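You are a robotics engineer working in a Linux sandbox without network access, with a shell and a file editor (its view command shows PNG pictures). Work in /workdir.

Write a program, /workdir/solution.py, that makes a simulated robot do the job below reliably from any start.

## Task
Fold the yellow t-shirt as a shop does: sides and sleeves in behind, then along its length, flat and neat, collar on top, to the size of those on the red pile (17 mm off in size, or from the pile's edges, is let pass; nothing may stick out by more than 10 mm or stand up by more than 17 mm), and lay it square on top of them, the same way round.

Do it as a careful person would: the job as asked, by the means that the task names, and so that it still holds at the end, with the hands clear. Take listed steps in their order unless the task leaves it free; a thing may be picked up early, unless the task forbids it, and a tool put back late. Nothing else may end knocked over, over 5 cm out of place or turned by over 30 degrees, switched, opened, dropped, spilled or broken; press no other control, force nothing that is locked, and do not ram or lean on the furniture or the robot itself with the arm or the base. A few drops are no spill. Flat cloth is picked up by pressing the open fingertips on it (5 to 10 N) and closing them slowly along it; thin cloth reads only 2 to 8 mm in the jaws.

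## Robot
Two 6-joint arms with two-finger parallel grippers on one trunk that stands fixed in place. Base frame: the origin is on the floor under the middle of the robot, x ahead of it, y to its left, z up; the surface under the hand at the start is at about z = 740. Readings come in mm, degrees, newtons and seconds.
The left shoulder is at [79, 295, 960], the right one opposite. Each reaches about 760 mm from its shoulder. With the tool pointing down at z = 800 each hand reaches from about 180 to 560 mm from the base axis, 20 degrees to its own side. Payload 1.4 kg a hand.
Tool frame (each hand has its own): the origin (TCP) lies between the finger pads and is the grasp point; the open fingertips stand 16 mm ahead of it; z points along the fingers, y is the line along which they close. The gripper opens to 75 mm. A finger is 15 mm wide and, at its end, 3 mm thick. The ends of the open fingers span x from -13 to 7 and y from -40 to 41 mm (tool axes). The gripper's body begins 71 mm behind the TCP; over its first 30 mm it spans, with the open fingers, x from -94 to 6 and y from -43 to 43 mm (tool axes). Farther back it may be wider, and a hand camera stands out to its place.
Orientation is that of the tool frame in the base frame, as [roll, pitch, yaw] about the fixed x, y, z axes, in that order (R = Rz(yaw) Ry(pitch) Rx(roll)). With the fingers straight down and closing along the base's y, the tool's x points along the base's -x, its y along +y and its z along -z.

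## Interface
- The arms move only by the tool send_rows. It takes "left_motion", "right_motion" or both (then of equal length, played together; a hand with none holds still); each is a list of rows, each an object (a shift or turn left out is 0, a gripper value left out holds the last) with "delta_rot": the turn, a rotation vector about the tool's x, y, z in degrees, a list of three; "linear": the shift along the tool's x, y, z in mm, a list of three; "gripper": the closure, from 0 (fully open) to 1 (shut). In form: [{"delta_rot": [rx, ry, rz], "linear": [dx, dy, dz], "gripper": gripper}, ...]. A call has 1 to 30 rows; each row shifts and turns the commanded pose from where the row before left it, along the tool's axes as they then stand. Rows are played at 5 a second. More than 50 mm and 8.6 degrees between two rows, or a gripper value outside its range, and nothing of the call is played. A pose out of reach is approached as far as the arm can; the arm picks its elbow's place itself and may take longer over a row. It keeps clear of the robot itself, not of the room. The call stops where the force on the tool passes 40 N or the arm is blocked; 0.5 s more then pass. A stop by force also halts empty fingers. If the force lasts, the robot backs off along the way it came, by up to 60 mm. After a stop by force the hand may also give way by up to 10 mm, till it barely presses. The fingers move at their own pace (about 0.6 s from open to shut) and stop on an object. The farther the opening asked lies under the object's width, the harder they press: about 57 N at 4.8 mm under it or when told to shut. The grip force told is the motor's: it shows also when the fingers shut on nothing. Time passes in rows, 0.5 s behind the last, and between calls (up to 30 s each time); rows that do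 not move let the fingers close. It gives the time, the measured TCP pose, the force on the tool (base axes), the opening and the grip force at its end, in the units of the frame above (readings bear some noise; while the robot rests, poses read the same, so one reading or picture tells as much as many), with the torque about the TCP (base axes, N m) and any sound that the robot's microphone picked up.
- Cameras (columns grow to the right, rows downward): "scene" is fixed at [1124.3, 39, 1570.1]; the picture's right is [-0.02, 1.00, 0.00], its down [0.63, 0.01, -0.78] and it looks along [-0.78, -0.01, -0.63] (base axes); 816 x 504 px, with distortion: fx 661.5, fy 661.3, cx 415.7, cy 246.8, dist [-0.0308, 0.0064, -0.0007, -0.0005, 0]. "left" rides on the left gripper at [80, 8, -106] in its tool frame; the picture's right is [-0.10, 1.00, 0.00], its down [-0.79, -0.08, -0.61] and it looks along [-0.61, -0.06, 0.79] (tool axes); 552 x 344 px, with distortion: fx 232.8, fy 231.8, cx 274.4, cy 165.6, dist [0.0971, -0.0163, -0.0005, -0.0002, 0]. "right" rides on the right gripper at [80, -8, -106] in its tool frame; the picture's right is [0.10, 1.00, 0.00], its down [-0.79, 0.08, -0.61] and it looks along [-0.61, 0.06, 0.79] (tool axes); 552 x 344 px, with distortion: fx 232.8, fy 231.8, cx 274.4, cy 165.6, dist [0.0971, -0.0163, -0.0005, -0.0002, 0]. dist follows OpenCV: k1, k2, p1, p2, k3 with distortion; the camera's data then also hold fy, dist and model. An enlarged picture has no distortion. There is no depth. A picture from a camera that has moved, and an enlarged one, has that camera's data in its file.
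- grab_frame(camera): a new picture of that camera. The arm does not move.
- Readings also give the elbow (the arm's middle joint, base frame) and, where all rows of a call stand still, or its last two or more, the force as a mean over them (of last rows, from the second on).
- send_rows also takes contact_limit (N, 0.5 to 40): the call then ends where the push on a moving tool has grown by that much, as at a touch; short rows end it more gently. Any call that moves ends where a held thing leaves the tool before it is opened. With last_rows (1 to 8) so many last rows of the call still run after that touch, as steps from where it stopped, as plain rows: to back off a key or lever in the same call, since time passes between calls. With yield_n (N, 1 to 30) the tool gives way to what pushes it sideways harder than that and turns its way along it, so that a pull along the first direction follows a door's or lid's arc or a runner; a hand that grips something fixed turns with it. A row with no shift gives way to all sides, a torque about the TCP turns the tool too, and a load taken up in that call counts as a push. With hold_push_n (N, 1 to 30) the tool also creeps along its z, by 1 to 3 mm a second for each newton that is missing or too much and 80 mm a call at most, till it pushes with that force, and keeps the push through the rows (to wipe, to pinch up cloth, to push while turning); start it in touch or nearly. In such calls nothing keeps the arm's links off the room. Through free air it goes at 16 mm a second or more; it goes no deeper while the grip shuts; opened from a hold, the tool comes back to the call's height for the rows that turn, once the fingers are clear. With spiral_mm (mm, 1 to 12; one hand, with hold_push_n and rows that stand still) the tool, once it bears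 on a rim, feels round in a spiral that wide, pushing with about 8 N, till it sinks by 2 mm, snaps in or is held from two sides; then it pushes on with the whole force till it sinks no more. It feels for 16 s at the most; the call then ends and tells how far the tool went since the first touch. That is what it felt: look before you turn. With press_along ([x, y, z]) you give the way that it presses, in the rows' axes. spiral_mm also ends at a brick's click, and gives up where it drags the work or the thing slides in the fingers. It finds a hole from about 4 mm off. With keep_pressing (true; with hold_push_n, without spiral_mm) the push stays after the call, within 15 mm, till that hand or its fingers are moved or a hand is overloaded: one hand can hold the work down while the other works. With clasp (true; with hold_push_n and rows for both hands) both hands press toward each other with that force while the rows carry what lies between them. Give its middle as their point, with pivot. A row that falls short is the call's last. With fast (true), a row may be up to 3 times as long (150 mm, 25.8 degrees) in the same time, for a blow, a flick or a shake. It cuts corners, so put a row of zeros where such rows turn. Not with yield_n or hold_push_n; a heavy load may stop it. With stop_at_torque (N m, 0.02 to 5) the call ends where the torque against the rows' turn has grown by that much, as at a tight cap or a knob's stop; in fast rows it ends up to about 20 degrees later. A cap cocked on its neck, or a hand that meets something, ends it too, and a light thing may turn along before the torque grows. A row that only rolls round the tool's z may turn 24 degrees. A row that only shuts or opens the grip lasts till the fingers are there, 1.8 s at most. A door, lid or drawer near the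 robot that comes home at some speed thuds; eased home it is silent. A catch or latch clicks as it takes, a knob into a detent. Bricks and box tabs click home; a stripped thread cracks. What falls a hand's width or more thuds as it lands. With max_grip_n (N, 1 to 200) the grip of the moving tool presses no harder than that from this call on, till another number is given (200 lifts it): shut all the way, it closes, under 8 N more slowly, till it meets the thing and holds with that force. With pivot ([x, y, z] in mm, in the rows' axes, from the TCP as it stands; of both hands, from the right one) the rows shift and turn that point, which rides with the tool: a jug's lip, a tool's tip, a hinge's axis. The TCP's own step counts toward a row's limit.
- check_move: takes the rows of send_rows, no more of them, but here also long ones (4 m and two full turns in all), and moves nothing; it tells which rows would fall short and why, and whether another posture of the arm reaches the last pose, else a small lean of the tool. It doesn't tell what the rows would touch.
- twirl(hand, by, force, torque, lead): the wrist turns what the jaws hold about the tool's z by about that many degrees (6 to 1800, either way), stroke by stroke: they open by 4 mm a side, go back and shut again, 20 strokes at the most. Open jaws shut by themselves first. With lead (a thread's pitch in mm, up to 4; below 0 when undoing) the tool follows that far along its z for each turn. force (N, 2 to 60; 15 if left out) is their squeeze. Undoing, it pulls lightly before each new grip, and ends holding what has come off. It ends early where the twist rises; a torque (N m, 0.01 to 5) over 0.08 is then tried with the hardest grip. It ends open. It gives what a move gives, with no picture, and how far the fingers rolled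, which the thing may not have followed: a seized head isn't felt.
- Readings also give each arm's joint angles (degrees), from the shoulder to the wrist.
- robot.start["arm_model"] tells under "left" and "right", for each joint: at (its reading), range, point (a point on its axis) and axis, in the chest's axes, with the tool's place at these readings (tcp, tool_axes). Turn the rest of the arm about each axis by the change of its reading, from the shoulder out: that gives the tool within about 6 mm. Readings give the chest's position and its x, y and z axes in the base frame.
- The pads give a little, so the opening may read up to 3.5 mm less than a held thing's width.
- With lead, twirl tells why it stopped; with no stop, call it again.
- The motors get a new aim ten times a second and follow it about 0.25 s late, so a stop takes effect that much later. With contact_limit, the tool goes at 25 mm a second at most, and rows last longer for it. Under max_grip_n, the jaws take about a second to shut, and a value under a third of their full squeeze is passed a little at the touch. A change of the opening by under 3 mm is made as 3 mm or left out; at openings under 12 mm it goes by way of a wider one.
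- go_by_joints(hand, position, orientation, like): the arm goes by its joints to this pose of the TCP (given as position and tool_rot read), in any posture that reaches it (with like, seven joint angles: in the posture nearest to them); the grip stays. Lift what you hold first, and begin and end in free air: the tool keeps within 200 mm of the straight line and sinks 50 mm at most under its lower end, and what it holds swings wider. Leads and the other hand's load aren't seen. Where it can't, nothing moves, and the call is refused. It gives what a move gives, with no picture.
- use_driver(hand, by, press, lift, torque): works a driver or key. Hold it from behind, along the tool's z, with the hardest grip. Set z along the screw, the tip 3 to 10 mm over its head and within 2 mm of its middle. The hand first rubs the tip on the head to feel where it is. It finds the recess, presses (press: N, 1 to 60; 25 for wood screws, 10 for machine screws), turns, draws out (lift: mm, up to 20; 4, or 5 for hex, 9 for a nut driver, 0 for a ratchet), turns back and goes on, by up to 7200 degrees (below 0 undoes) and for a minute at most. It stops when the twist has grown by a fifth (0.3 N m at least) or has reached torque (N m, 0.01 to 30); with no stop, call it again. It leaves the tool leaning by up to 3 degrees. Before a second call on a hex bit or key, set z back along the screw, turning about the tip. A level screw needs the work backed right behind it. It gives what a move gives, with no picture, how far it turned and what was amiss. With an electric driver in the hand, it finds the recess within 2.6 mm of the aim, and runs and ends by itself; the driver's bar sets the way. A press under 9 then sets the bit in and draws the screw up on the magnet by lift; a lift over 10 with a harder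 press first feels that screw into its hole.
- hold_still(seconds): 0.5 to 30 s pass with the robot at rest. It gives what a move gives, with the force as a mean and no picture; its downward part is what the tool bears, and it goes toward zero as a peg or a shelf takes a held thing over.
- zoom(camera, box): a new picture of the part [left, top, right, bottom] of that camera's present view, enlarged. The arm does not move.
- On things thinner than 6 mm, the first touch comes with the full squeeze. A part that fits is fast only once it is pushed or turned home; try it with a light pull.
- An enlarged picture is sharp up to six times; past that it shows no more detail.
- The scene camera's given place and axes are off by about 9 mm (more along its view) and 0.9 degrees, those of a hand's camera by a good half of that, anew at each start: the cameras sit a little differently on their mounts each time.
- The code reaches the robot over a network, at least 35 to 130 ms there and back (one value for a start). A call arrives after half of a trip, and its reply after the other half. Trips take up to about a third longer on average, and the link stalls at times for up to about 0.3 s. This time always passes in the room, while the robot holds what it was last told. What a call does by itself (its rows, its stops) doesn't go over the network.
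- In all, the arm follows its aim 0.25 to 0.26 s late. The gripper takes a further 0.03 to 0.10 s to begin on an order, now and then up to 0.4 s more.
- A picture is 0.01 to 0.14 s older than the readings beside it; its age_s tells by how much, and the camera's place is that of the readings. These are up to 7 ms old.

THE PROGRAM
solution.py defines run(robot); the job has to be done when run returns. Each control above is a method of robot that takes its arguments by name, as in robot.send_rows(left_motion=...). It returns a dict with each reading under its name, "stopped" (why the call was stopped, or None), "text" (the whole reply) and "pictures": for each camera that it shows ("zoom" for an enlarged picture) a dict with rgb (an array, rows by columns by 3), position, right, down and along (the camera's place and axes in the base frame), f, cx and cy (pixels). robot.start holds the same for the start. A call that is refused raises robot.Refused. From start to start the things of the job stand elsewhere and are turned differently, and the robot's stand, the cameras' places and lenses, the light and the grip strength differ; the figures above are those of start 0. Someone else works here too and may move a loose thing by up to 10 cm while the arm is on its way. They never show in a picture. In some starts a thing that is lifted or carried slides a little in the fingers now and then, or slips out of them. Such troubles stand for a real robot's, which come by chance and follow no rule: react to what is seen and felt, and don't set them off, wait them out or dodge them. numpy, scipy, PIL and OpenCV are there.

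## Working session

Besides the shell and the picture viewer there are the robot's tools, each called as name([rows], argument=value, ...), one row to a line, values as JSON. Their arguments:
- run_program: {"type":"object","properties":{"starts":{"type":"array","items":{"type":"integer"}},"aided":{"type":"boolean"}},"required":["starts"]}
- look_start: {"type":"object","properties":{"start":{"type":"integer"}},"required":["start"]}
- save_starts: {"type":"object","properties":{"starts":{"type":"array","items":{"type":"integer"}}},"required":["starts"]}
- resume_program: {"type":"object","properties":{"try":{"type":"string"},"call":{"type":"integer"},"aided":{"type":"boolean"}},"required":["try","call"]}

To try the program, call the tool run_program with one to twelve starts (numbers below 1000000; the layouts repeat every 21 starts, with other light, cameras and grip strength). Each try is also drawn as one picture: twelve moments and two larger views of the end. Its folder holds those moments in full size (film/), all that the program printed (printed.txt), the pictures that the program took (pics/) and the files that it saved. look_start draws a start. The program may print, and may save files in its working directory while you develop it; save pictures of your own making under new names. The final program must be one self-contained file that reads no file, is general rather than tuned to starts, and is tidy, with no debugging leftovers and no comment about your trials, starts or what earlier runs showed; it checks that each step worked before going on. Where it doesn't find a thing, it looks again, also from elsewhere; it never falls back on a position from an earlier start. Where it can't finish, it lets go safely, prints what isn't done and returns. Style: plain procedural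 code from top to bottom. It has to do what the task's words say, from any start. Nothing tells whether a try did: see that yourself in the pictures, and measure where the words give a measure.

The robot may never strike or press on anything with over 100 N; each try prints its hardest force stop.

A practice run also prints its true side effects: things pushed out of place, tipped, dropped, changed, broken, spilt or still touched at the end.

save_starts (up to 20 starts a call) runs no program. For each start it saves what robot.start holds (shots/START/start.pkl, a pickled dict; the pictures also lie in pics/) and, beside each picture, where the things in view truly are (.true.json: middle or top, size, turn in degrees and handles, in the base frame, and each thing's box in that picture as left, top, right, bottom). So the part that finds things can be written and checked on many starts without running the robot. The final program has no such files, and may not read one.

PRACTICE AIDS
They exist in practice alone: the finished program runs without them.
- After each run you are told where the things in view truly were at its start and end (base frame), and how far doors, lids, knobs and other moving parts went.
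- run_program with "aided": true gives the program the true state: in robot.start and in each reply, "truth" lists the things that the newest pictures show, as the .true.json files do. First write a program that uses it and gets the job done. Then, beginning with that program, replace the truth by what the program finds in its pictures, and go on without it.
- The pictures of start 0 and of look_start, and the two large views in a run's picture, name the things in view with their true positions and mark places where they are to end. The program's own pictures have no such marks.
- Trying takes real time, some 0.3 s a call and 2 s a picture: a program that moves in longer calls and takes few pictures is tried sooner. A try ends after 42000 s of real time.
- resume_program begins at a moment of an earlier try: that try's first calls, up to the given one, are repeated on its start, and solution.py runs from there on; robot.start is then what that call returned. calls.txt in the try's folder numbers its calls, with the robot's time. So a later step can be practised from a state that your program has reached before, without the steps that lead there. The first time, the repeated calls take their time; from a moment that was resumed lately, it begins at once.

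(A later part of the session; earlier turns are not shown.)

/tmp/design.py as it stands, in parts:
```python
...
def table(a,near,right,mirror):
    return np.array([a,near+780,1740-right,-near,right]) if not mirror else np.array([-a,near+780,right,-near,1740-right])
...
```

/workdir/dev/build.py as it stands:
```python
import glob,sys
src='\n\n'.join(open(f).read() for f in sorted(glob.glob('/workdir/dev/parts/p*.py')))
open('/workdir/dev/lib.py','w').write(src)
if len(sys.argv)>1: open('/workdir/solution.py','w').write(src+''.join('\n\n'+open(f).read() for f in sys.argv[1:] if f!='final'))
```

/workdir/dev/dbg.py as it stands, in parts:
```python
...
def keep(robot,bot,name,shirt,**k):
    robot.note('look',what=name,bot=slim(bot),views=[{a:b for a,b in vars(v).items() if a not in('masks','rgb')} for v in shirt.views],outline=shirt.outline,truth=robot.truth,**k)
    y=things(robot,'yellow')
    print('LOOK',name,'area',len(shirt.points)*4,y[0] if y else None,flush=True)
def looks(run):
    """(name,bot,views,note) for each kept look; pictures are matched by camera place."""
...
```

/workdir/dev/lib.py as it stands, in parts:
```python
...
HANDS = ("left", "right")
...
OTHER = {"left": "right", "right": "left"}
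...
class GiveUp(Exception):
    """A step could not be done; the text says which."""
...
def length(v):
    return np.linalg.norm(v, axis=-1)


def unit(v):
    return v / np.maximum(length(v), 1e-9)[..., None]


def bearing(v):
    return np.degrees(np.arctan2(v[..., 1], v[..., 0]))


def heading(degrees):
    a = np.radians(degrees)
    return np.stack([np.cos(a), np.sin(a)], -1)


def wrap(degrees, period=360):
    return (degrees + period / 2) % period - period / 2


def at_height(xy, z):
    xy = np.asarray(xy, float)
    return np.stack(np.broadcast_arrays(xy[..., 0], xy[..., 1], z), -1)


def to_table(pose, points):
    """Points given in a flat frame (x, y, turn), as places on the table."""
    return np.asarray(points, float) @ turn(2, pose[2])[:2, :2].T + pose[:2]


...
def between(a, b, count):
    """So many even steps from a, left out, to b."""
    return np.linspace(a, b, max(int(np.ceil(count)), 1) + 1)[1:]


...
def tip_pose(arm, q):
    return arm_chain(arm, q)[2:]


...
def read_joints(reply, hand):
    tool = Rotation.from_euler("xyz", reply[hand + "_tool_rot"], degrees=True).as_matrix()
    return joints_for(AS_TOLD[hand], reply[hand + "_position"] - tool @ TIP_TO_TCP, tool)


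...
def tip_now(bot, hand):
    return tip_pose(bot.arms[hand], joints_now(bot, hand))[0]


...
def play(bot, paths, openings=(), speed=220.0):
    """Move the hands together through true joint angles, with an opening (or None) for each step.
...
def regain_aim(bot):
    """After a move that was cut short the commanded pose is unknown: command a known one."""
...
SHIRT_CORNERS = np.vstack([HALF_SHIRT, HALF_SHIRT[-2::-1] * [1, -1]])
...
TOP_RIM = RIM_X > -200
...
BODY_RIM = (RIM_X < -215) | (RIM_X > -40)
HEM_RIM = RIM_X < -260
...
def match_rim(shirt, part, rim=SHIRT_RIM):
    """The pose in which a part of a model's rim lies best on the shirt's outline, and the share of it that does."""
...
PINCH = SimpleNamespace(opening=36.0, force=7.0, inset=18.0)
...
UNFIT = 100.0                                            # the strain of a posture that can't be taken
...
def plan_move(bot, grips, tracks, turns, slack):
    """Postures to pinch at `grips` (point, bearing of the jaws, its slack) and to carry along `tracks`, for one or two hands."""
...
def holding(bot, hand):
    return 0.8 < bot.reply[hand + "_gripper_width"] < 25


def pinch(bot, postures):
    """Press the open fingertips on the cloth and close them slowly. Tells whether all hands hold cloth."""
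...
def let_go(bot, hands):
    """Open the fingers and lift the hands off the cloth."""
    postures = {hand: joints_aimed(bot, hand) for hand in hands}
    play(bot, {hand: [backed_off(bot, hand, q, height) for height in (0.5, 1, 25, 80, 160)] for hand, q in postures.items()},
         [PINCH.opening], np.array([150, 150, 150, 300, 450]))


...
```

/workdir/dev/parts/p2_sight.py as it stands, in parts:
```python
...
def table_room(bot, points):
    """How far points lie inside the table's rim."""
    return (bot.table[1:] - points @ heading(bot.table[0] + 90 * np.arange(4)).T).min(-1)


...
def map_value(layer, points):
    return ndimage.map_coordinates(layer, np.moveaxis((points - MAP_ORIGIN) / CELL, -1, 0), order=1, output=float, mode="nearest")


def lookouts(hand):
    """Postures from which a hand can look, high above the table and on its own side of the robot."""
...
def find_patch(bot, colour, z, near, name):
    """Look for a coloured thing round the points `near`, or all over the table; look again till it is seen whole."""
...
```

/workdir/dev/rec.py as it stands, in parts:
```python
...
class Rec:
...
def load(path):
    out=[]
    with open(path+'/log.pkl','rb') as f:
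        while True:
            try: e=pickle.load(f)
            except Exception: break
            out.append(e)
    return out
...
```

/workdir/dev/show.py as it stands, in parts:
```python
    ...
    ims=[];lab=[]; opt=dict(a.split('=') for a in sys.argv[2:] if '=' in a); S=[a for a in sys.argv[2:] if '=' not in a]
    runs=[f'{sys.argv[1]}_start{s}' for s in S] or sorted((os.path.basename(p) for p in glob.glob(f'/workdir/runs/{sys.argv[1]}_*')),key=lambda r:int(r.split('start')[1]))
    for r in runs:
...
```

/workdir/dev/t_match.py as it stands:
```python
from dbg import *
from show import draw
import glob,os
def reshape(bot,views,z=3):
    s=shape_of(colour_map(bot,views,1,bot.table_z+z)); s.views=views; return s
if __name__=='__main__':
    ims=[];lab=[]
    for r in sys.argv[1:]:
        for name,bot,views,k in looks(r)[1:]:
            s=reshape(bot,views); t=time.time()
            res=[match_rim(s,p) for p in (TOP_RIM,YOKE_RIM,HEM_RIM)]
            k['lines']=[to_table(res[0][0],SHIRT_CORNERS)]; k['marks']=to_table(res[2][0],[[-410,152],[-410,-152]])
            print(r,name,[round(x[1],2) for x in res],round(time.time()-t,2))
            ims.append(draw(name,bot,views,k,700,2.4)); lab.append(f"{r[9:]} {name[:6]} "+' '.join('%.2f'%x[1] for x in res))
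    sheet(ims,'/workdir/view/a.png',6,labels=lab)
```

View /workdir/view/a.png

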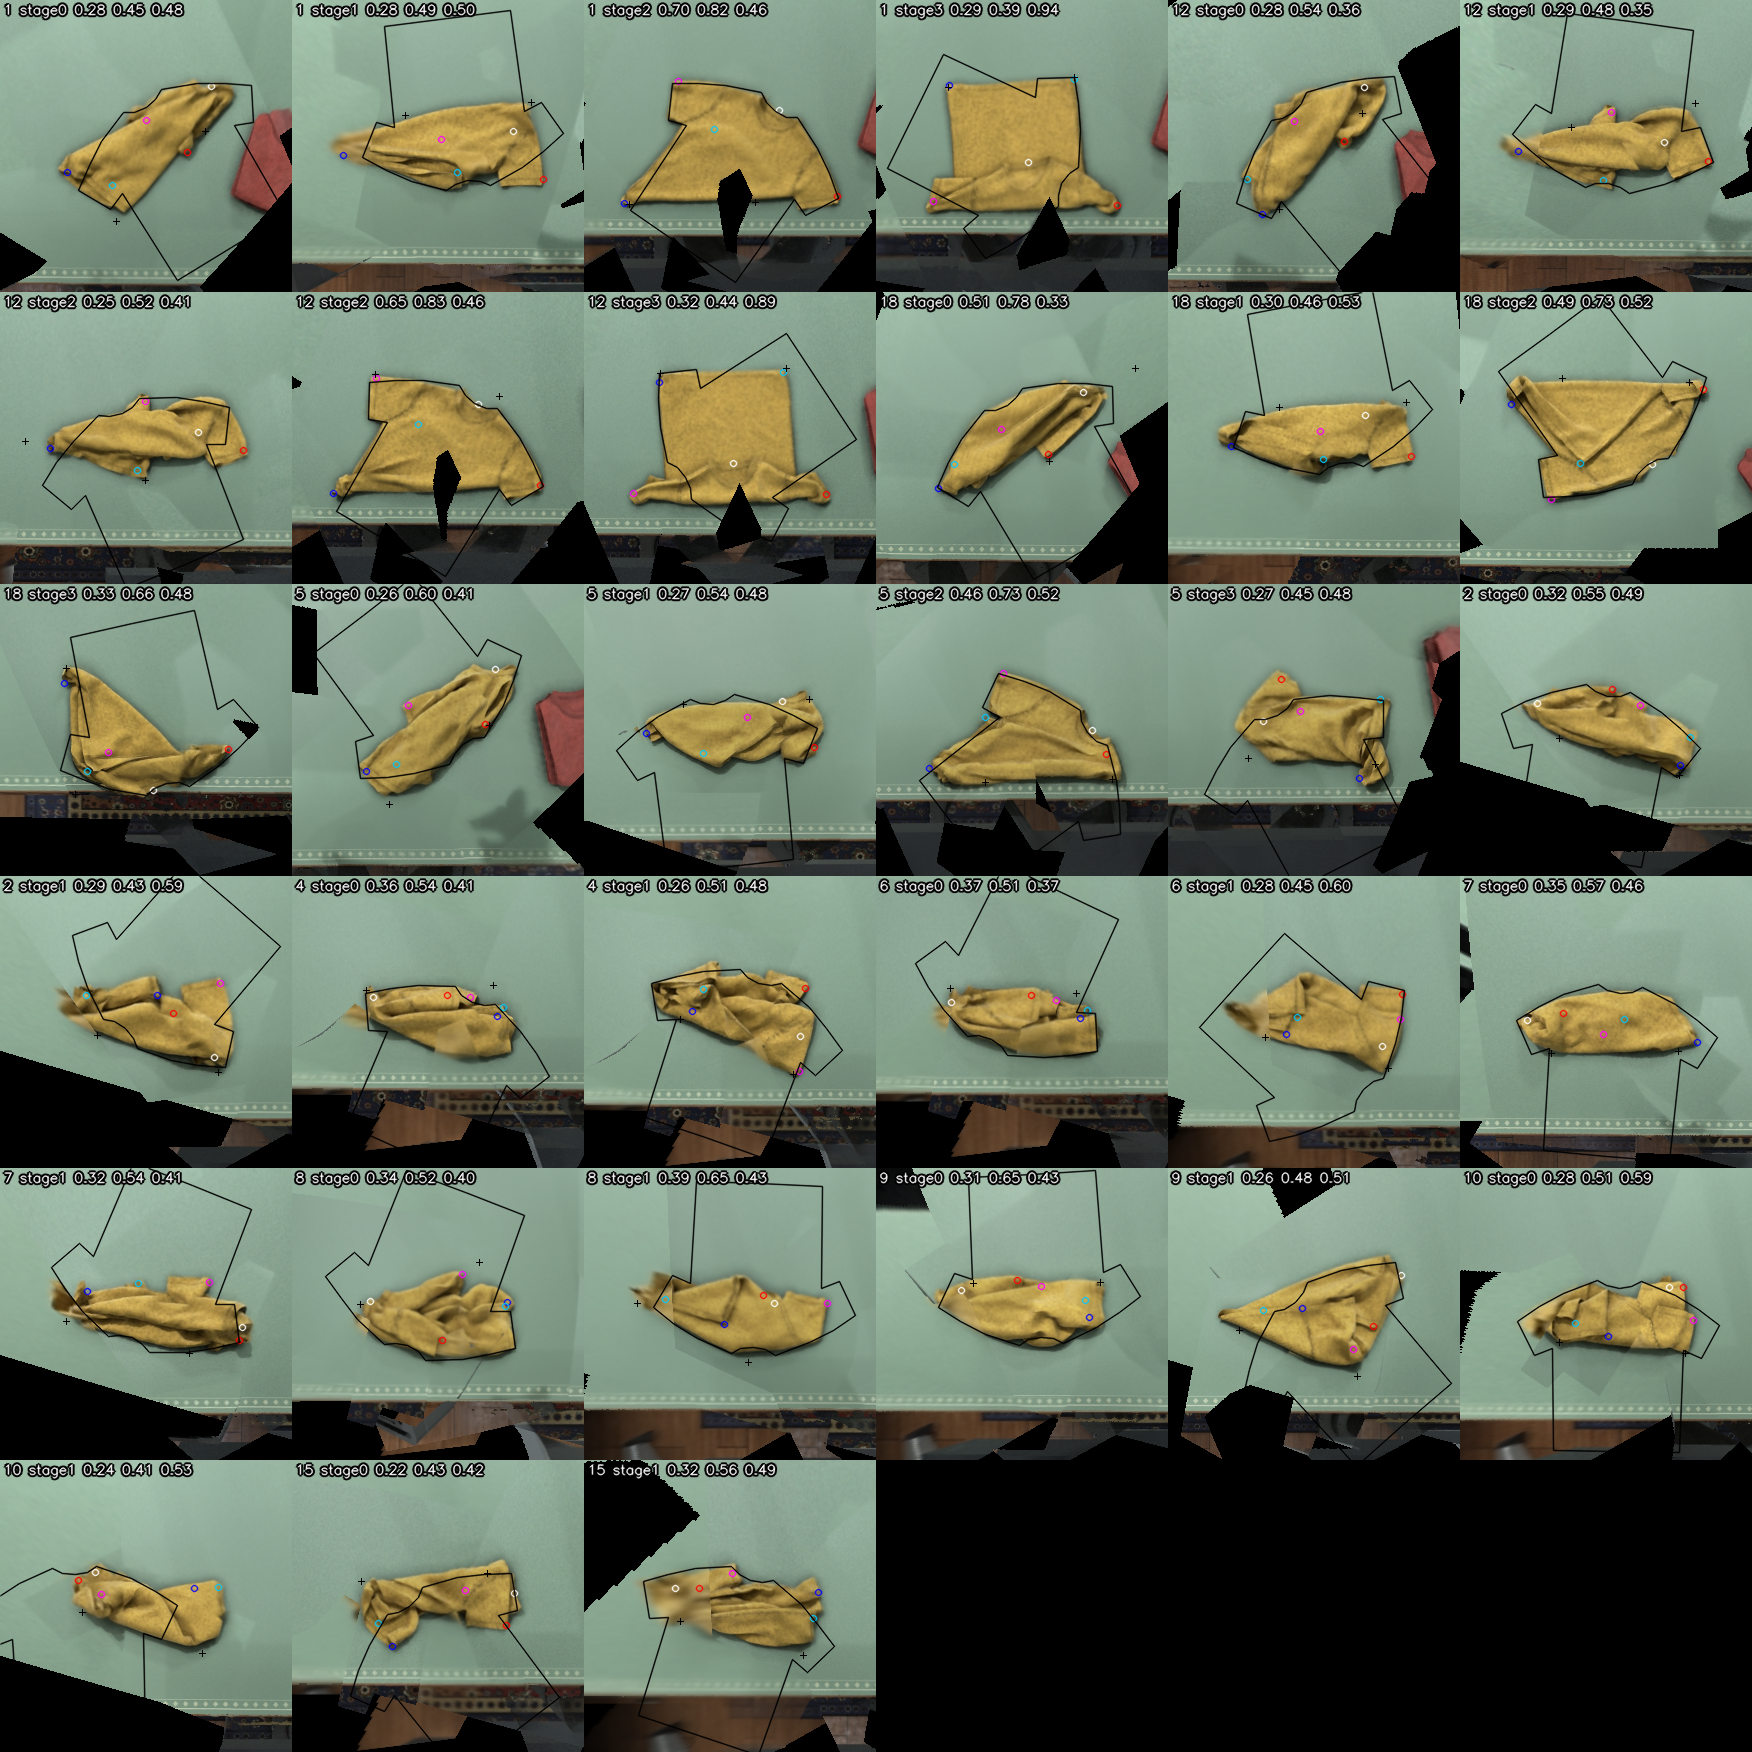

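```bash
cd /workdir; for s in 1 12 18 5 2 4 6 7 8 9 10 15; do echo "== $s"; python3 - $s <<'EOF'
import sys,re
L=open(f'/workdir/runs/007_start{sys.argv[1]}/printed.txt').read().split('\n')
last=None
for i,l in enumerate(L):
    if l.startswith('  #'): last=l
    if l.startswith('  top'):
        w=re.findall(r' w([\d.]+)',last)
        oc=eval(re.search(r"'own_corners': (\[\[.*?\]\])",l).group(1)) if 'own_corners' in l else None
        nk=eval(re.search(r"'neck': (\[.*?\])",l).group(1)) if 'neck' in l else None
        z=float(re.search(r"array\(\[.*?,.*?,(.*?)\]",l).group(1))
        print('  widths',w,'below tip: hem,hem,sl,sl,neck',[round(z-c[2]) for c in oc+[nk]] if oc else None)
EOF
done; cat runs/007_start1/calls.txt | sed -n 62,82p;  grep '^  #' runs/007_start1/printed.txt | sed -n 28,46p | cut -c1-200
```

```text
== 1
  widths ['36.0', '1.9'] below tip: hem,hem,sl,sl,neck [377, 371, 191, 253, 40]
  widths ['2.4', '35.8'] below tip: hem,hem,sl,sl,neck [-3, 256, 475, 320, 415]
  widths ['2.9', '3.5'] below tip: hem,hem,sl,sl,neck [6, 189, -5, 252, 190]
  widths ['2.7', '3.2'] below tip: hem,hem,sl,sl,neck [307, 309, 4, 11, 32]
== 12
  widths ['44.1', '5.0'] below tip: hem,hem,sl,sl,neck [398, 372, 184, 251, 8]
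  widths ['3.6', '43.9'] below tip: hem,hem,sl,sl,neck [-3, 271, 468, 306, 410]
  widths ['4.6', '2.5'] below tip: hem,hem,sl,sl,neck [-4, 186, -5, 241, 178]
  widths ['2.5', '2.7'] below tip: hem,hem,sl,sl,neck [313, 310, 8, 3, 17]
== 18
  widths ['36.0', '3.0'] below tip: hem,hem,sl,sl,neck [359, 351, 179, 229, 2]
  widths ['3.2', '36.0'] below tip: hem,hem,sl,sl,neck [14, 223, 452, 304, 386]
  widths ['5.0', '3.5'] below tip: hem,hem,sl,sl,neck [-2, 166, 4, 284, 203]
  widths ['1.5', '3.2'] below tip: hem,hem,sl,sl,neck [6, -6, 357, 96, 154]
== 5
  widths ['36.0', '2.0'] below tip: hem,hem,sl,sl,neck [413, 407, 196, 282, 47]
  widths ['3.6', '36.0'] below tip: hem,hem,sl,sl,neck [16, 186, 410, 299, 355]
  widths ['4.0', '4.0'] below tip: hem,hem,sl,sl,neck [24, 166, 67, 235, 89]
  widths ['3.2', '2.0'] below tip: hem,hem,sl,sl,neck [12, -12, 321, 221, 306]
== 2
  widths ['3.2', '36.0'] below tip: hem,hem,sl,sl,neck [449, 421, 193, 277, 23]
  widths ['4.3', '36.0'] below tip: hem,hem,sl,sl,neck [155, 25, 297, 372, 360]
== 4
  widths ['4.1', '36.0'] below tip: hem,hem,sl,sl,neck [398, 369, 177, 243, -1]
  widths ['2.9', '36.0'] below tip: hem,hem,sl,sl,neck [77, 70, 332, 356, 374]
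== 6
  widths ['3.8', '50.0'] below tip: hem,hem,sl,sl,neck [423, 396, 184, 255, 5]
  widths ['3.8', '50.0'] below tip: hem,hem,sl,sl,neck [62, 82, 329, 349, 376]
== 7
  widths ['3.9', '49.9'] below tip: hem,hem,sl,sl,neck [392, 249, 67, 203, 0]
  widths ['3.2', '49.9'] below tip: hem,hem,sl,sl,neck [11, 195, 445, 305, 392]
== 8
  widths ['3.2', '28.2'] below tip: hem,hem,sl,sl,neck [437, 412, 182, 273, 20]
  widths ['3.2', '28.2'] below tip: hem,hem,sl,sl,neck [171, 13, 327, 401, 394]
== 9
  widths ['3.1', '28.3'] below tip: hem,hem,sl,sl,neck [446, 420, 172, 288, 34]
  widths ['1.2', '28.1'] below tip: hem,hem,sl,sl,neck [169, 84, 377, 410, 448]
== 10
  widths ['4.5', '44.0'] below tip: hem,hem,sl,sl,neck [136, 52, 308, 362, 336]
  widths ['7.0', '44.0'] below tip: hem,hem,sl,sl,neck [288, 323, -35, 6, 9]
== 15
  widths ['4.1', '44.1'] below tip: hem,hem,sl,sl,neck [140, 70, 339, 357, 384]
  widths ['6.1', '44.1'] below tip: hem,hem,sl,sl,neck [356, 318, 25, 125, -3]
62 51.3 s grab_frame
63 51.5 s grab_frame
64 51.6 s grab_frame
65 55.6 s send_rows
66 58.3 s send_rows
67 58.4 s grab_frame
68 62.0 s send_rows
69 62.1 s grab_frame
70 65.9 s send_rows
71 66.0 s grab_frame
72 67.8 s send_rows
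73 70.0 s send_rows
74 70.1 s grab_frame
75 70.2 s grab_frame
76 73.8 s send_rows
77 73.8 s grab_frame
78 73.9 s grab_frame
79 74.0 s grab_frame
80 76.8 s send_rows
81 79.4 s send_rows
82 79.5 s grab_frame
  #80 send_rows t=76.8 real=7/618 L [476.2, 141.4, 890.5] F[-7.2, 2.9, -1.4] w36.0 R [210.0, -508.0, 1085.9] F[2.2, -0.4, 2.9] w35.8 
  #81 send_rows t=79.4 real=46/664 L [475.6, 136.9, 757.7] F[-0.5, 0.1, 7.9] w2.4 R [210.2, -507.8, 1085.8] F[-0.7, 0.6, 0.4] w35.8 
  #83 send_rows t=82.1 real=66/734 L [480.7, -27.7, 1345.5] F[-4.6, 3.8, -7.1] w2.4 R [210.1, -507.8, 1085.8] F[0.5, 0.1, 0.9] w35.8 
  #85 send_rows t=86.0 real=110/847 L [467.0, 565.4, 764.6] F[-3.9, -1.7, 0.0] w2.4 R [210.1, -507.8, 1085.9] F[0.9, 0.0, 0.0] w35.8 
  #87 send_rows t=87.8 real=34/885 L [470.4, 566.2, 925.3] F[-4.9, -3.3, -1.9] w36.5 R [210.1, -507.8, 1085.9] F[1.0, 0.0, 0.1] w35.8 
  #88 send_rows t=90.9 real=10/895 L [514.4, 268.7, 1054.2] F[-5.4, 3.3, -4.2] w75.0 R [252.2, -84.5, 1123.9] F[3.2, -1.1, 1.8] w74.9 
  #91 send_rows t=94.1 real=8/905 L [435.6, 167.8, 1054.0] F[-0.6, -0.5, 0.1] w75.0 R [448.2, -171.9, 1225.9] F[-1.9, -0.6, -3.5] w74.9 
  #95 send_rows t=97.3 real=7/917 L [480.6, 578.5, 890.9] F[-6.1, -4.1, -0.7] w36.0 R [387.5, 131.2, 896.5] F[4.6, 8.1, 1.7] w35.8 
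  #96 send_rows t=100.1 real=74/992 L [477.3, 575.1, 756.3] F[0.6, 1.1, 9.5] w3.0 R [401.9, 131.8, 764.5] F[-0.2, -0.8, 6.0] w3.7 
  #99 send_rows t=103.6 real=94/1094 L [680.4, 298.9, 1113.6] F[3.2, -1.0, 1.1] w2.9 R [674.1, -200.8, 1144.1] F[-8.2, -0.8, -4.7] w3.5 
  #101 send_rows t=107.1 real=60/1157 L [306.0, 301.1, 772.2] F[0.7, -1.2, 1.4] w2.9 R [310.3, -193.7, 762.6] F[-3.1, -0.6, 1.6] w3.5 
  #104 send_rows t=109.1 real=21/1183 L [306.4, 304.6, 929.4] F[0.3, 0.5, -1.3] w35.8 R [305.9, -199.2, 922.0] F[1.9, 1.3, -1.2] w36.5 
  #105 send_rows t=111.9 real=6/1189 L [332.4, 177.8, 1177.3] F[-0.1, 2.5, -4.3] w74.9 R [380.9, -138.2, 1123.9] F[-0.4, -0.8, -3.0] w75.0 
  #108 send_rows t=113.5 real=3/1194 L [459.8, 179.4, 1220.9] F[-2.2, 1.3, -3.7] w74.9 R [473.6, -166.3, 1224.8] F[-5.5, -2.8, -8.2] w75.0 
  #112 send_rows t=117.5 real=7/1205 L [549.9, 170.4, 889.8] F[-9.5, 1.2, -1.1] w35.8 R [303.9, -197.7, 886.9] F[0.6, 0.0, 0.9] w36.0 
  #113 send_rows t=120.2 real=33/1238 L [552.1, 161.7, 756.4] F[-3.0, 0.8, 6.2] w2.9 R [308.9, -194.6, 756.1] F[0.2, 0.0, 7.7] w3.4 
  #116 send_rows t=123.6 real=53/1297 L [695.7, 272.1, 1153.6] F[-8.1, -1.0, -3.6] w2.7 R [685.9, -179.1, 1178.1] F[-7.1, -0.7, -5.6] w3.2 
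  #118 send_rows t=127.5 real=53/1353 L [284.4, 277.2, 771.8] F[2.2, -0.9, 0.5] w2.7 R [285.2, -167.8, 763.5] F[-1.4, -0.2, 2.2] w3.0 
  #121 send_rows t=129.4 real=25/1383 L [280.2, 280.3, 930.1] F[-1.2, 1.1, -1.1] w35.7 R [280.7, -174.7, 921.7] F[-1.3, -0.7, -2.3] w36.2 
```

```bash
cd /workdir; dev/py dev/show.py 007 1 2 4 5 6 7 k=:1 cols=3 res=0.6 size=330
```

```text
(no output)
```

View /workdir/view/a.png

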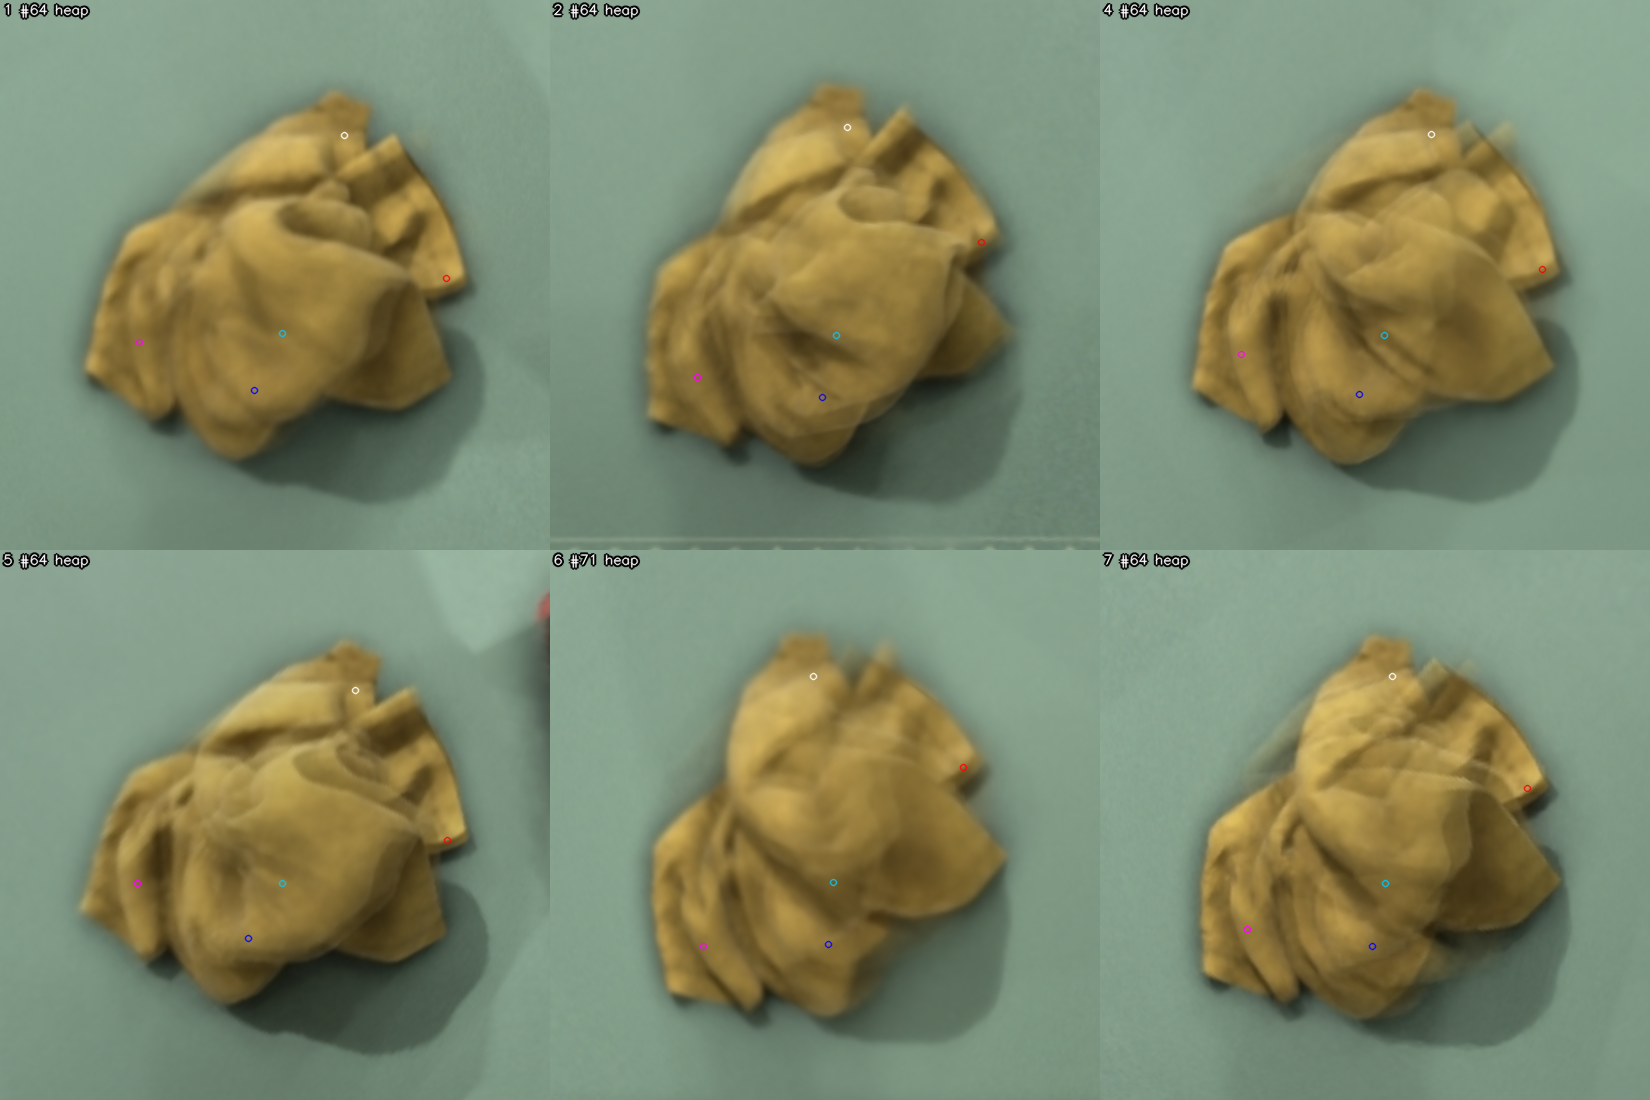

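```bash
cd /workdir/dev; cat > parts/p4_spread.py <<'EOF'
# ---------------------------------------------------------------- spreading the shirt

def find_pile(bot):
    seen = find_patch(bot, 2, bot.table_z + 33, None, "red pile")
    centre, size, angle = cv2.minAreaRect(seen.outline.astype(np.float32))
    bot.pile = SimpleNamespace(pose=np.r_[centre, angle], size=np.array(size), top=bot.table_z + 42)


def find_shirt(bot, near=None, height=3):
    return find_patch(bot, 1, bot.table_z + height, near, "yellow shirt")


def grip_at_tip(shirt, tip):
    """Where to pinch a tip of the outline, and the bearing from the tip into the cloth."""
    inward = unit(shirt.points[length(shirt.points - tip) < 40].mean(0) - tip)
    return tip + PINCH.inset * inward, bearing(inward)


def sharpest_tip(shirt):
    """The point of the outline that stands out most."""
    cloth_around = np.array([len(x) for x in cKDTree(shirt.points).query_ball_point(shirt.outline, 45)])
    return shirt.outline[cloth_around.argmin()]


def farthest_tip(shirt, start):
    return shirt.outline[length(shirt.outline - start).argmax()]


def all_lays(bot):
    """Places on the table, each with every way to head for it: x, y and bearing."""
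    lays = np.mgrid[0:860:25, -850:851:25, 0:360:7.5].reshape(3, -1).T
    return lays[table_room(bot, lays[:, :2]) > 0]


def placed(lays, points):
    """Points given in the frames of many lays, as places on the table."""
    points = np.asarray(points, float)
    along = heading(lays[:, None, 2])
    return lays[:, None, :2] + along * points[:, :1] + along[..., ::-1] * [-1, 1] * points[:, 1:]


def ease(*rooms):
    """One figure for several margins, each given for a few points: the less, the easier."""
    return sum(np.exp(-np.maximum(room, -150) / 25).reshape(len(room), -1).sum(1) for room in rooms)


def lift_and_lay(bot, first, lay, hang, run):
    """Places and bearings through which the middle of what is held goes up and is then drawn out toward `lay`."""
    top = lay[:2] - run * heading(lay[2])
    share = np.linspace(0, 1, 7)[1:, None]
    up = at_height(first + (top - first) * share ** 1.3, bot.table_z + hang * (1 - (1 - share[:, 0]) ** 1.3))
    down = between(up[-1], at_height(lay[:2], bot.table_z + 12), 7)
    return np.vstack([at_height(first, bot.table_z + 30), up, down]), np.r_[0, share[:, 0], np.ones(7)]


def two_hand_lay(bot, grips, lay, side, span, hang, run):
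    """The move that lifts the shirt by two grips and lays it out; the first ends on this side (1 left) of the lay."""
    best = None
    for first in HANDS:
        hands = first, OTHER[first]
        apart = grips[0][0] - grips[1][0]
        swing = wrap(lay[2] + 90 * side - bearing(apart))
        middles, share = lift_and_lay(bot, (grips[0][0] + grips[1][0]) / 2, lay, hang, run)
        halves = at_height(heading(bearing(apart) + swing * share) * (span * share + length(apart) * (1 - share))[:, None] / 2, 0)
        move = plan_move(bot, {hand: grip + (60,) for hand, grip in zip(hands, grips)},
                         dict(zip(hands, (middles + halves, middles - halves))), swing * share, 70)
        if best is None or move.strain < best.strain:
            best = move
    return best


def plan_pull(bot, grips, ends, rises, end_height):
    """The move that pinches at one or two grips and carries each in an arc to its end."""
    share = np.linspace(0, 1, 9)[1:]
    tracks = [at_height(point + (end - point) * (1 - np.cos(np.pi * share[:, None])) / 2,
                        bot.table_z + end_height * share + rise * np.sin(np.pi * share))
              for (point, _), end, rise in zip(grips, ends, rises)]
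    moves = [plan_move(bot, {hand: grip + (35,) for hand, grip in zip(hands, grips)}, dict(zip(hands, tracks)), np.zeros(8), 25)
             for hands in itertools.permutations(HANDS, len(grips))]
    return min(moves, key=lambda move: move.strain)
EOF
python3 build.py
cat >> dbg.py <<'EOF'
def resumed(robot,run,what):
    """The bot as it was kept in an earlier run, with a known aim."""
    k=[e[2] for e in load('/workdir/runs/'+run) if e[1]=='note:look' and (e[2]['what']==what or e[0]==what)][-1]
    bot=SimpleNamespace(**k['bot'],robot=robot,reply=robot.start,views=[None]*50,aim_lost=set(HANDS),lookouts={h:lookouts(h) for h in HANDS})
    if 'left_position' not in bot.reply: bot.reply=robot.hold_still(seconds=0.5)
    bot.aim={h:read_joints(bot.reply,h) for h in HANDS}; regain_aim(bot)
    return bot,k
def variant():
    import os
    for i in range(100):
        try: os.mkdir(f'/tmp/variant/{i}'); return i
        except FileExistsError: pass
def guarded(f):
    def run(robot):
        import traceback
        try: f(Rec(robot))
        except Exception: traceback.print_exc(file=sys.stdout)
        print('cpu',time.process_time(),time.strftime('%H:%M:%S')); print(' '*3000)
    return run
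def close_up(bot,hand,tag=''):
    bot.robot.grab_frame(camera=hand)
EOF
cat > x2.py <<'EOF'
import os; os.environ["OPENBLAS_NUM_THREADS"]="1"
import sys; sys.path.insert(0,'/workdir/dev')
from dbg import *
def do(bot,move,speed,mid=None):
    print('MOVE strain',move.strain,{h:(tip_pose(bot.arms[h],move.starts[h])[0],tip_pose(bot.arms[h],move.paths[h][-1])[0]) for h in move.paths})
    if move.strain>=UNFIT: raise GiveUp('unfit')
    ok=pinch(bot,move.starts)
    for h in move.paths: bot.robot.grab_frame(camera=h); print('  got',h,tip_now(bot,h))
    if ok:
        ok=play(bot,move.paths,speed=speed) and all(holding(bot,h) for h in move.paths)
        bot.robot.grab_frame(camera='scene')
        for h in move.paths: bot.robot.grab_frame(camera=h); print('  laid',h,tip_now(bot,h))
    let_go(bot,move.paths); print('  carried',ok)
    return ok
def look(bot,name,near,**k):
    s=find_shirt(bot,near); keep(bot.robot,bot,name,s,**k); return s
LAY=np.r_[150,[380]*6,[330]*5,200,200]
@guarded
def run(robot):
    v=variant(); print('variant',v,robot.start.keys())
    if v==0:
        bot,k=resumed(robot,'007_start1',111); s=look(bot,'before',k['outline'])
        pose,share=match_rim(s,TOP_RIM)
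        grips=[(to_table(pose,[-54,135*sg]),pose[2]-20*sg) for sg in (1,-1)]
        lay=np.array([285.,60,180])
        do(bot,two_hand_lay(bot,grips,lay,-1,285,385,390),LAY)
    else:
        bot,k=resumed(robot,'007_start1',128); s=look(bot,'before',k['outline'])
        pose,share=match_rim(s,HEM_RIM)
        grips=[grip_at_tip(s,s.outline[length(s.outline-to_table(pose,[-420,162*sg])).argmin()]) for sg in (1,-1)]
        lay=np.array([630.,60,0])
        do(bot,two_hand_lay(bot,grips,lay,-1,295,430,390),LAY)
    s=look(bot,'laid',to_table(lay,[[x,y] for x in (0,-200,-400) for y in (-200,0,200)]))
    pose,share=match_rim(s,BODY_RIM); print('flat',pose,share)
    F=90
    for sg in (1,-1):
        pts=[[-140,205*sg],[-392,134*sg]]
        for i,p in enumerate(pts if sg>0 else pts[::-1]):
            p=np.array(p,float); e=np.array([p[0],2*F*sg-p[1]]); g=to_table(pose,p)
            d=map_value(s.distance,g[None])[0]
            if d>-8:
                inner=s.points[map_value(s.distance,s.points)<-15]; g=inner[length(inner-g).argmin()]
            do(bot,plan_pull(bot,[(g,pose[2]+90)],[to_table(pose,e)],[12+0.6*(abs(p[1])-F)],16),200)
            s=look(bot,f'fold {sg} {p}',s.outline,lines=[to_table(pose,SHIRT_CORNERS)],marks=[g,to_table(pose,e)])
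EOF
cp x2.py ../solution.py; rm -rf /tmp/variant; mkdir /tmp/variant
cat > t_plan.py <<'EOF'
from dbg import *
from t_match import reshape
L=looks('007_start1')
name,bot,views,k=L[3]; s=reshape(bot,views); pose,share=match_rim(s,TOP_RIM)
grips=[(to_table(pose,[-54,135*sg]),pose[2]-20*sg) for sg in (1,-1)]
t=time.time(); m=two_hand_lay(bot,grips,np.array([285.,60,180]),-1,285,385,390); print(grips,m.strain,m.starts,time.time()-t)
name,bot,views,k=L[4]; s=reshape(bot,views); pose,share=match_rim(s,HEM_RIM)
grips=[grip_at_tip(s,s.outline[length(s.outline-to_table(pose,[-420,162*sg])).argmin()]) for sg in (1,-1)]
m=two_hand_lay(bot,grips,np.array([630.,60,0]),-1,295,430,390); print(grips,m.strain,m.starts)
pose=np.array([235.,60,180]);F=90
for sg in (1,-1):
    for p in [[-140,205*sg],[-392,134*sg]]:
        p=np.array(p,float); e=np.array([p[0],2*F*sg-p[1]]); g=to_table(pose,p)
        m=plan_pull(bot,[(g,pose[2]+90)],[to_table(pose,e)],[12+0.6*(abs(p[1])-F)],16); print(g,m.strain,m.starts,[p[-1] for p in m.paths.values()])
EOF
./py t_plan.py
```

```text
[(array([548.2,  71.1]), np.float64(305.4630114609147)), (array([ 395.1, -151.3]), np.float64(345.4630114609147))] 1.2869310033778039 {'left': array([ 28.9,  66.2,  55.3,  42.4, 111.7,  51.2]), 'right': array([ 25.8,  36. , 111.1,  25.9,  83.3, -39.2])} 0.4910593032836914
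[(array([558.2, -55.7]), np.float64(139.61719082263983)), (array([542.5, 219.4]), np.float64(-135.69298672563718))] 1.3501361102598224 {'right': array([ 25.6,  66.8,  52.6,  43. ,  81.6, -22.6]), 'left': array([ 10.8,  65.8,  55.4,  51.8,  83.9, -34.4])}
[ 375. -145.] 0.338354015293367 {'right': array([ 25.6,  33.6, 115.5,  22.6,  93.9,  25.3])} [array([47.4, 52.6, 76.9, 36.1, 88.4, 41.3])]
[627. -74.] 0.9367322539065066 {'right': array([ 24.5,  66.8,  56.5,  24.9, 103.5,  20.7])} [array([26.8, 65. , 64.4,  6.4, 88. , 28.5])]
[375. 265.] 0.31564295839122136 {'left': array([  6.7,  32.2, 119.5,  19.5,  90.8,   6.7])} [array([ 35.1,  40.2, 101.2,  24.5,  88. ,  40.4])]
[627. 194.] 0.8987581786859917 {'left': array([11.8, 69.7, 49.9, 34.1, 95.1, 10.6])} [array([17.8, 73.6, 39.9, 37.6, 88.9, 14.2])]
```

resume_program(try="007_start1", call=111, aided=true)

```text
start 1: the program ran to its end; ended at 221 s after 84 calls; force stops 0; side effects: none; picture: runs/008_start1/film.png
truly, at the start (base frame, mm): yellow t-shirt middle [508.0, -76.0, 773.0], its own corners (two of the hem, then the upper outer ends) [[446.0, -58.0, 741.0], [480.0, -75.0, 741.0], [513.0, -173.0, 741.0], [475.0, 11.0, 741.0]], the middle of its top edge [599.0, -112.0, 741.0], 22% lying open; folded red t-shirt middle [493.0, -376.0, 771.0], turned -109.0 degrees; folded red t-shirt middle [491.0, -370.0, 750.0], turned -112.0 degrees
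truly, at the end (base frame, mm): yellow t-shirt middle [429.0, 53.0, 753.0], its own corners (two of the hem, then the upper outer ends) [[624.0, 111.0, 760.0], [620.0, 20.0, 754.0], [367.0, 92.0, 761.0], [378.0, 65.0, 774.0]], the middle of its top edge [331.0, 50.0, 746.0], 42% lying open
```

resume_program(try="007_start1", call=128, aided=true)

```text
start 1: the program ran to its end; ended at 235 s after 81 calls; force stops 0; side effects: none; picture: runs/009_start1/film.png
truly, at the start (base frame, mm): yellow t-shirt middle [508.0, -76.0, 773.0], its own corners (two of the hem, then the upper outer ends) [[446.0, -58.0, 741.0], [480.0, -75.0, 741.0], [513.0, -173.0, 741.0], [475.0, 11.0, 741.0]], the middle of its top edge [599.0, -112.0, 741.0], 22% lying open; folded red t-shirt middle [493.0, -376.0, 771.0], turned -109.0 degrees; folded red t-shirt middle [491.0, -370.0, 750.0], turned -112.0 degrees
truly, at the end (base frame, mm): yellow t-shirt middle [454.0, 66.0, 751.0], its own corners (two of the hem, then the upper outer ends) [[645.0, 147.0, 742.0], [680.0, 19.0, 763.0], [412.0, 90.0, 763.0], [391.0, 67.0, 773.0]], the middle of its top edge [253.0, 59.0, 742.0], 43% lying open; folded red t-shirt middle [493.0, -376.0, 771.0], turned -109.0 degrees; folded red t-shirt middle [491.0, -370.0, 750.0], turned -112.0 degrees
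```

```bash
ls /workdir/runs | tail -4
```

```text
007_start8
007_start9
008_start1
009_start1
```

```bash
cd /workdir; for r in 008 009; do grep -v '^  #' runs/${r}_start1/printed.txt | cut -c1-420 | sed "s/'corners.*'top_z'/top_z/" ; done; grep '^  #' runs/008_start1/printed.txt | cut -c1-50 | head -30; cat >> dev/show.py <<'EOF'
EOF
python3 - <<'EOF'
s=open('/workdir/dev/show.py').read()
s=s.replace("runs=[f'{sys.argv[1]}_start{s}' for s in S] or sorted((os.path.basename(p) for p in glob.glob(f'/workdir/runs/{sys.argv[1]}_*')),key=lambda r:int(r.split('start')[1]))",
"runs=[r for a in sys.argv[1].split(',') for r in ([f'{a}_start{s}' for s in S] or sorted((os.path.basename(p) for p in glob.glob(f'/workdir/runs/{a}_*')),key=lambda r:int(r.split('start')[1].split('_')[0])))]")
open('/workdir/dev/show.py','w').write(s)
EOF
dev/py dev/show.py 008,009 k=1: cols=5 res=1.5 size=570
```

```text
wall start 19:24:36
variant 0 dict_keys(['stopped', 'text', 'time_s', 'left_position', 'left_tool_rot', 'left_force', 'left_ft_torque', 'left_gripper_width', 'left_grip_force', 'left_joint angles', 'left_elbow', 'right_position', 'right_tool_rot', 'right_force', 'right_ft_torque', 'right_gripper_width', 'right_grip_force', 'right_joint angles', 'right_elbow', 'chest position', 'chest axes', 'taken', 'truth', 'pictures', 'arm_model'])
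LOOK before area 100136 {'name': 'yellow t-shirt', 'centre': [390.0, 48.0, 746.0], top_z: 760.0, 'own_corners': [[282.0, 301.0, 754.0], [459.0, 86.0, 742.0], [297.0, -209.0, 741.0], [573.0, 173.0, 743.0]], 'lies_open': 0.67, 'neck': [503.0, -69.0, 742.0]}
MOVE strain 1.287738278901499 {'left': (array([548.1,  71.2, 743.4]), array([285. , 202.5, 752.1])), 'right': (array([ 395.4, -151.5,  741.4]), array([285. , -82.5, 752.1]))}
  got left [543.7  70.1 740.9]
  got right [ 389.9 -152.   740.5]
  laid left [288.  200.1 753.3]
  laid right [291.6 -77.8 753.8]
  carried True
LOOK laid area 116944 {'name': 'yellow t-shirt', 'centre': [420.0, 57.0, 747.0], top_z: 788.0, 'own_corners': [[620.0, 228.0, 742.0], [631.0, -72.0, 742.0], [362.0, -148.0, 753.0], [369.0, 213.0, 741.0]], 'lies_open': 0.76, 'neck': [328.0, 51.0, 746.0]}
flat [225.3  53.1 182.7] 0.5491834477084002
MOVE strain 0.3829719903550921 {'right': (array([ 364. , -134. ,  741.4]), array([364. ,  84.8, 756.1]))}
  got right [ 361.1 -132.4  740.7]
  laid right [362.6  81.7 757.3]
  carried True
LOOK fold 1 [-140.  205.] area 100068 {'name': 'yellow t-shirt', 'centre': [422.0, 77.0, 749.0], top_z: 788.0, 'own_corners': [[620.0, 228.0, 742.0], [630.0, -73.0, 742.0], [362.0, 95.0, 763.0], [369.0, 213.0, 741.0]], 'lies_open': 0.66, 'neck': [328.0, 51.0, 746.0]}
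MOVE strain 0.9341708475787623 {'right': (array([623.3, -61.9, 744.2]), array([619.1,  26. , 756.1]))}
  got right [617.2 -61.8 739. ]
  laid right [617.8  23.1 757.7]
  carried True
LOOK fold 1 [-392.  134.] area 90628 {'name': 'yellow t-shirt', 'centre': [424.0, 80.0, 750.0], top_z: 787.0, 'own_corners': [[619.0, 230.0, 742.0], [620.0, 14.0, 753.0], [364.0, 94.0, 763.0], [370.0, 212.0, 741.0]], 'lies_open': 0.6, 'neck': [330.0, 50.0, 746.0]}
MOVE strain 0.5795507546684644 {'left': (array([610.5, 205.8, 743.4]), array([614.7, 117.9, 756.1]))}
  got left [605.5 202.3 740.2]
  laid left [615.4 118.7 759.2]
  carried True
LOOK fold -1 [-392. -134.] area 78632 {'name': 'yellow t-shirt', 'centre': [427.0, 77.0, 751.0], top_z: 786.0, 'own_corners': [[630.0, 127.0, 753.0], [620.0, 20.0, 754.0], [365.0, 95.0, 763.0], [381.0, 210.0, 741.0]], 'lies_open': 0.52, 'neck': [331.0, 51.0, 746.0]}
MOVE strain 0.35245132643003174 {'left': (array([356. , 218. , 741.4]), array([366.4,  34.9, 756.1]))}
  got left [356.  213.2 741.9]
  laid left [367.2  37.8 758.5]
  carried True
LOOK fold -1 [-140. -205.] area 61400 {'name': 'yellow t-shirt', 'centre': [429.0, 53.0, 753.0], top_z: 789.0, 'own_corners': [[624.0, 111.0, 760.0], [620.0, 20.0, 754.0], [367.0, 92.0, 761.0], [378.0, 65.0, 774.0]], 'lies_open': 0.42, 'neck': [331.0, 50.0, 746.0]}
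cpu 8.222780338 19:56:23
                                                                                                                                                                                                                                                                                                                                                                                                                                    
wall start 20:02:27
variant 1 dict_keys(['stopped', 'text', 'time_s', 'left_position', 'left_tool_rot', 'left_force', 'left_ft_torque', 'left_gripper_width', 'left_grip_force', 'left_joint angles', 'left_elbow', 'right_position', 'right_tool_rot', 'right_force', 'right_ft_torque', 'right_gripper_width', 'right_grip_force', 'right_joint angles', 'right_elbow', 'chest position', 'chest axes', 'taken', 'truth', 'pictures', 'arm_model'])
LOOK before area 105428 {'name': 'yellow t-shirt', 'centre': [373.0, 57.0, 746.0], top_z: 767.0, 'own_corners': [[560.0, 228.0, 742.0], [574.0, -71.0, 752.0], [271.0, -175.0, 745.0], [280.0, 266.0, 745.0]], 'lies_open': 0.7, 'neck': [375.0, 39.0, 746.0]}
MOVE strain 1.3783258581936164 {'right': (array([559.9, -54.7, 742.5]), array([630. , -87.5, 752.1])), 'left': (array([542.6, 221.2, 741.4]), array([630. , 207.5, 752.1]))}
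  got right [552.5 -55.5 739.2]
  got left [531.4 221.2 739.8]
  laid right [627.3 -83.  750.9]
  laid left [626.9 204.  751.8]
  carried True
LOOK laid area 137420 {'name': 'yellow t-shirt', 'centre': [437.0, 61.0, 745.0], top_z: 776.0, 'own_corners': [[654.0, 200.0, 742.0], [646.0, -88.0, 745.0], [364.0, -119.0, 741.0], [381.0, 208.0, 741.0]], 'lies_open': 0.9, 'neck': [239.0, 62.0, 742.0]}
flat [249.4  76.  177.4] 0.5698014986441158
MOVE strain 0.4240894183037342 {'right': (array([ 358. , -120. ,  741.4]), array([390.4,  94.6, 756.1]))}
  got right [ 357.3 -117.1  741.8]
  laid right [390.1  91.4 756.3]
  carried True
LOOK fold 1 [-140.  205.] area 101200 {'name': 'yellow t-shirt', 'centre': [441.0, 93.0, 747.0], top_z: 777.0, 'own_corners': [[654.0, 198.0, 742.0], [661.0, -27.0, 751.0], [400.0, 92.0, 764.0], [381.0, 208.0, 741.0]], 'lies_open': 0.67, 'neck': [240.0, 60.0, 742.0]}
MOVE strain 1.2289693869691527 {'right': (array([634. , -38. , 744.2]), array([638.9,  12.2, 756.1]))}
  got right [627.9 -34.8 740.2]
  laid right [638.4   9.4 757.5]
  carried True
LOOK fold 1 [-392.  134.] area 100376 {'name': 'yellow t-shirt', 'centre': [449.0, 91.0, 747.0], top_z: 776.0, 'own_corners': [[662.0, 200.0, 742.0], [671.0, 21.0, 764.0], [408.0, 86.0, 762.0], [384.0, 208.0, 741.0]], 'lies_open': 0.67, 'neck': [246.0, 55.0, 742.0]}
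MOVE strain 1.0444340869043607 {'left': (array([647.1, 192. , 744.2]), array([643.1, 104.1, 756.1]))}
  got left [640.3 187.7 739.8]
  laid left [642.8 105.9 757.1]
  carried True
LOOK fold -1 [-392. -134.] area 85480 {'name': 'yellow t-shirt', 'centre': [457.0, 89.0, 749.0], top_z: 776.0, 'own_corners': [[671.0, 108.0, 752.0], [680.0, 19.0, 764.0], [411.0, 92.0, 762.0], [401.0, 204.0, 742.0]], 'lies_open': 0.57, 'neck': [253.0, 57.0, 742.0]}
MOVE strain 0.3121832581153676 {'left': (array([414. , 236. , 741.4]), array([388.1,  44.7, 756.1]))}
  got left [412.1 231.1 742.2]
  laid left [390.1  44.5 758. ]
  carried True
LOOK fold -1 [-140. -205.] area 63792 {'name': 'yellow t-shirt', 'centre': [454.0, 66.0, 751.0], top_z: 789.0, 'own_corners': [[645.0, 147.0, 742.0], [680.0, 19.0, 763.0], [412.0, 90.0, 763.0], [391.0, 67.0, 773.0]], 'lies_open': 0.43, 'neck': [253.0, 59.0, 742.0]}
cpu 6.255102163 20:19:33
                                                                                                                                                                                                                                                                                                                                                                                                                                    
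  #1 go_by_joints t=114.7 real=2/2 L [459.5, 179.1
  #2 go_by_joints t=115.4 real=2/4 L [459.5, 179.1
  #3 send_rows t=118.5 real=7/11 L [331.5, 181.1, 
  #7 send_rows t=122.9 real=10/25 L [454.5, 102.3,
  #10 send_rows t=126.1 real=6/34 L [529.3, 67.7, 
  #11 send_rows t=128.9 real=43/77 L [540.7, 69.8,
  #14 send_rows t=134.6 real=107/191 L [293.5, 196
  #18 send_rows t=136.7 real=25/228 L [316.3, 188.
  #19 send_rows t=139.8 real=7/236 L [409.9, 140.1
  #23 send_rows t=143.3 real=12/252 L [236.8, 92.8
  #26 send_rows t=147.5 real=10/264 L [563.2, 239.
  #29 send_rows t=150.4 real=8/275 L [190.5, 493.8
  #30 send_rows t=158.3 real=125/401 L [190.5, 493
  #32 send_rows t=160.8 real=46/450 L [190.5, 493.
  #35 send_rows t=162.8 real=101/560 L [190.5, 493
  #36 send_rows t=166.0 real=15/574 L [333.5, 179.
  #40 send_rows t=170.5 real=17/597 L [257.4, 96.4
  #43 send_rows t=173.3 real=12/612 L [190.6, 494.
  #44 send_rows t=176.3 real=146/758 L [190.4, 494
  #46 send_rows t=178.8 real=133/898 L [190.4, 494
  #49 send_rows t=181.1 real=113/1024 L [190.5, 49
  #50 send_rows t=184.2 real=17/1041 L [408.5, 141
  #54 send_rows t=188.7 real=18/1064 L [367.4, 159
  #57 send_rows t=192.2 real=14/1081 L [603.5, 207
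  #58 send_rows t=195.0 real=122/1203 L [601.8, 20
  #60 send_rows t=197.4 real=137/1346 L [612.2, 12
  #63 send_rows t=199.4 real=77/1436 L [572.9, 135
  #64 send_rows t=201.8 real=13/1449 L [415.3, 185
  #68 send_rows t=206.1 real=20/1475 L [410.3, 141
  #71 send_rows t=209.9 real=19/1498 L [358.8, 220
```

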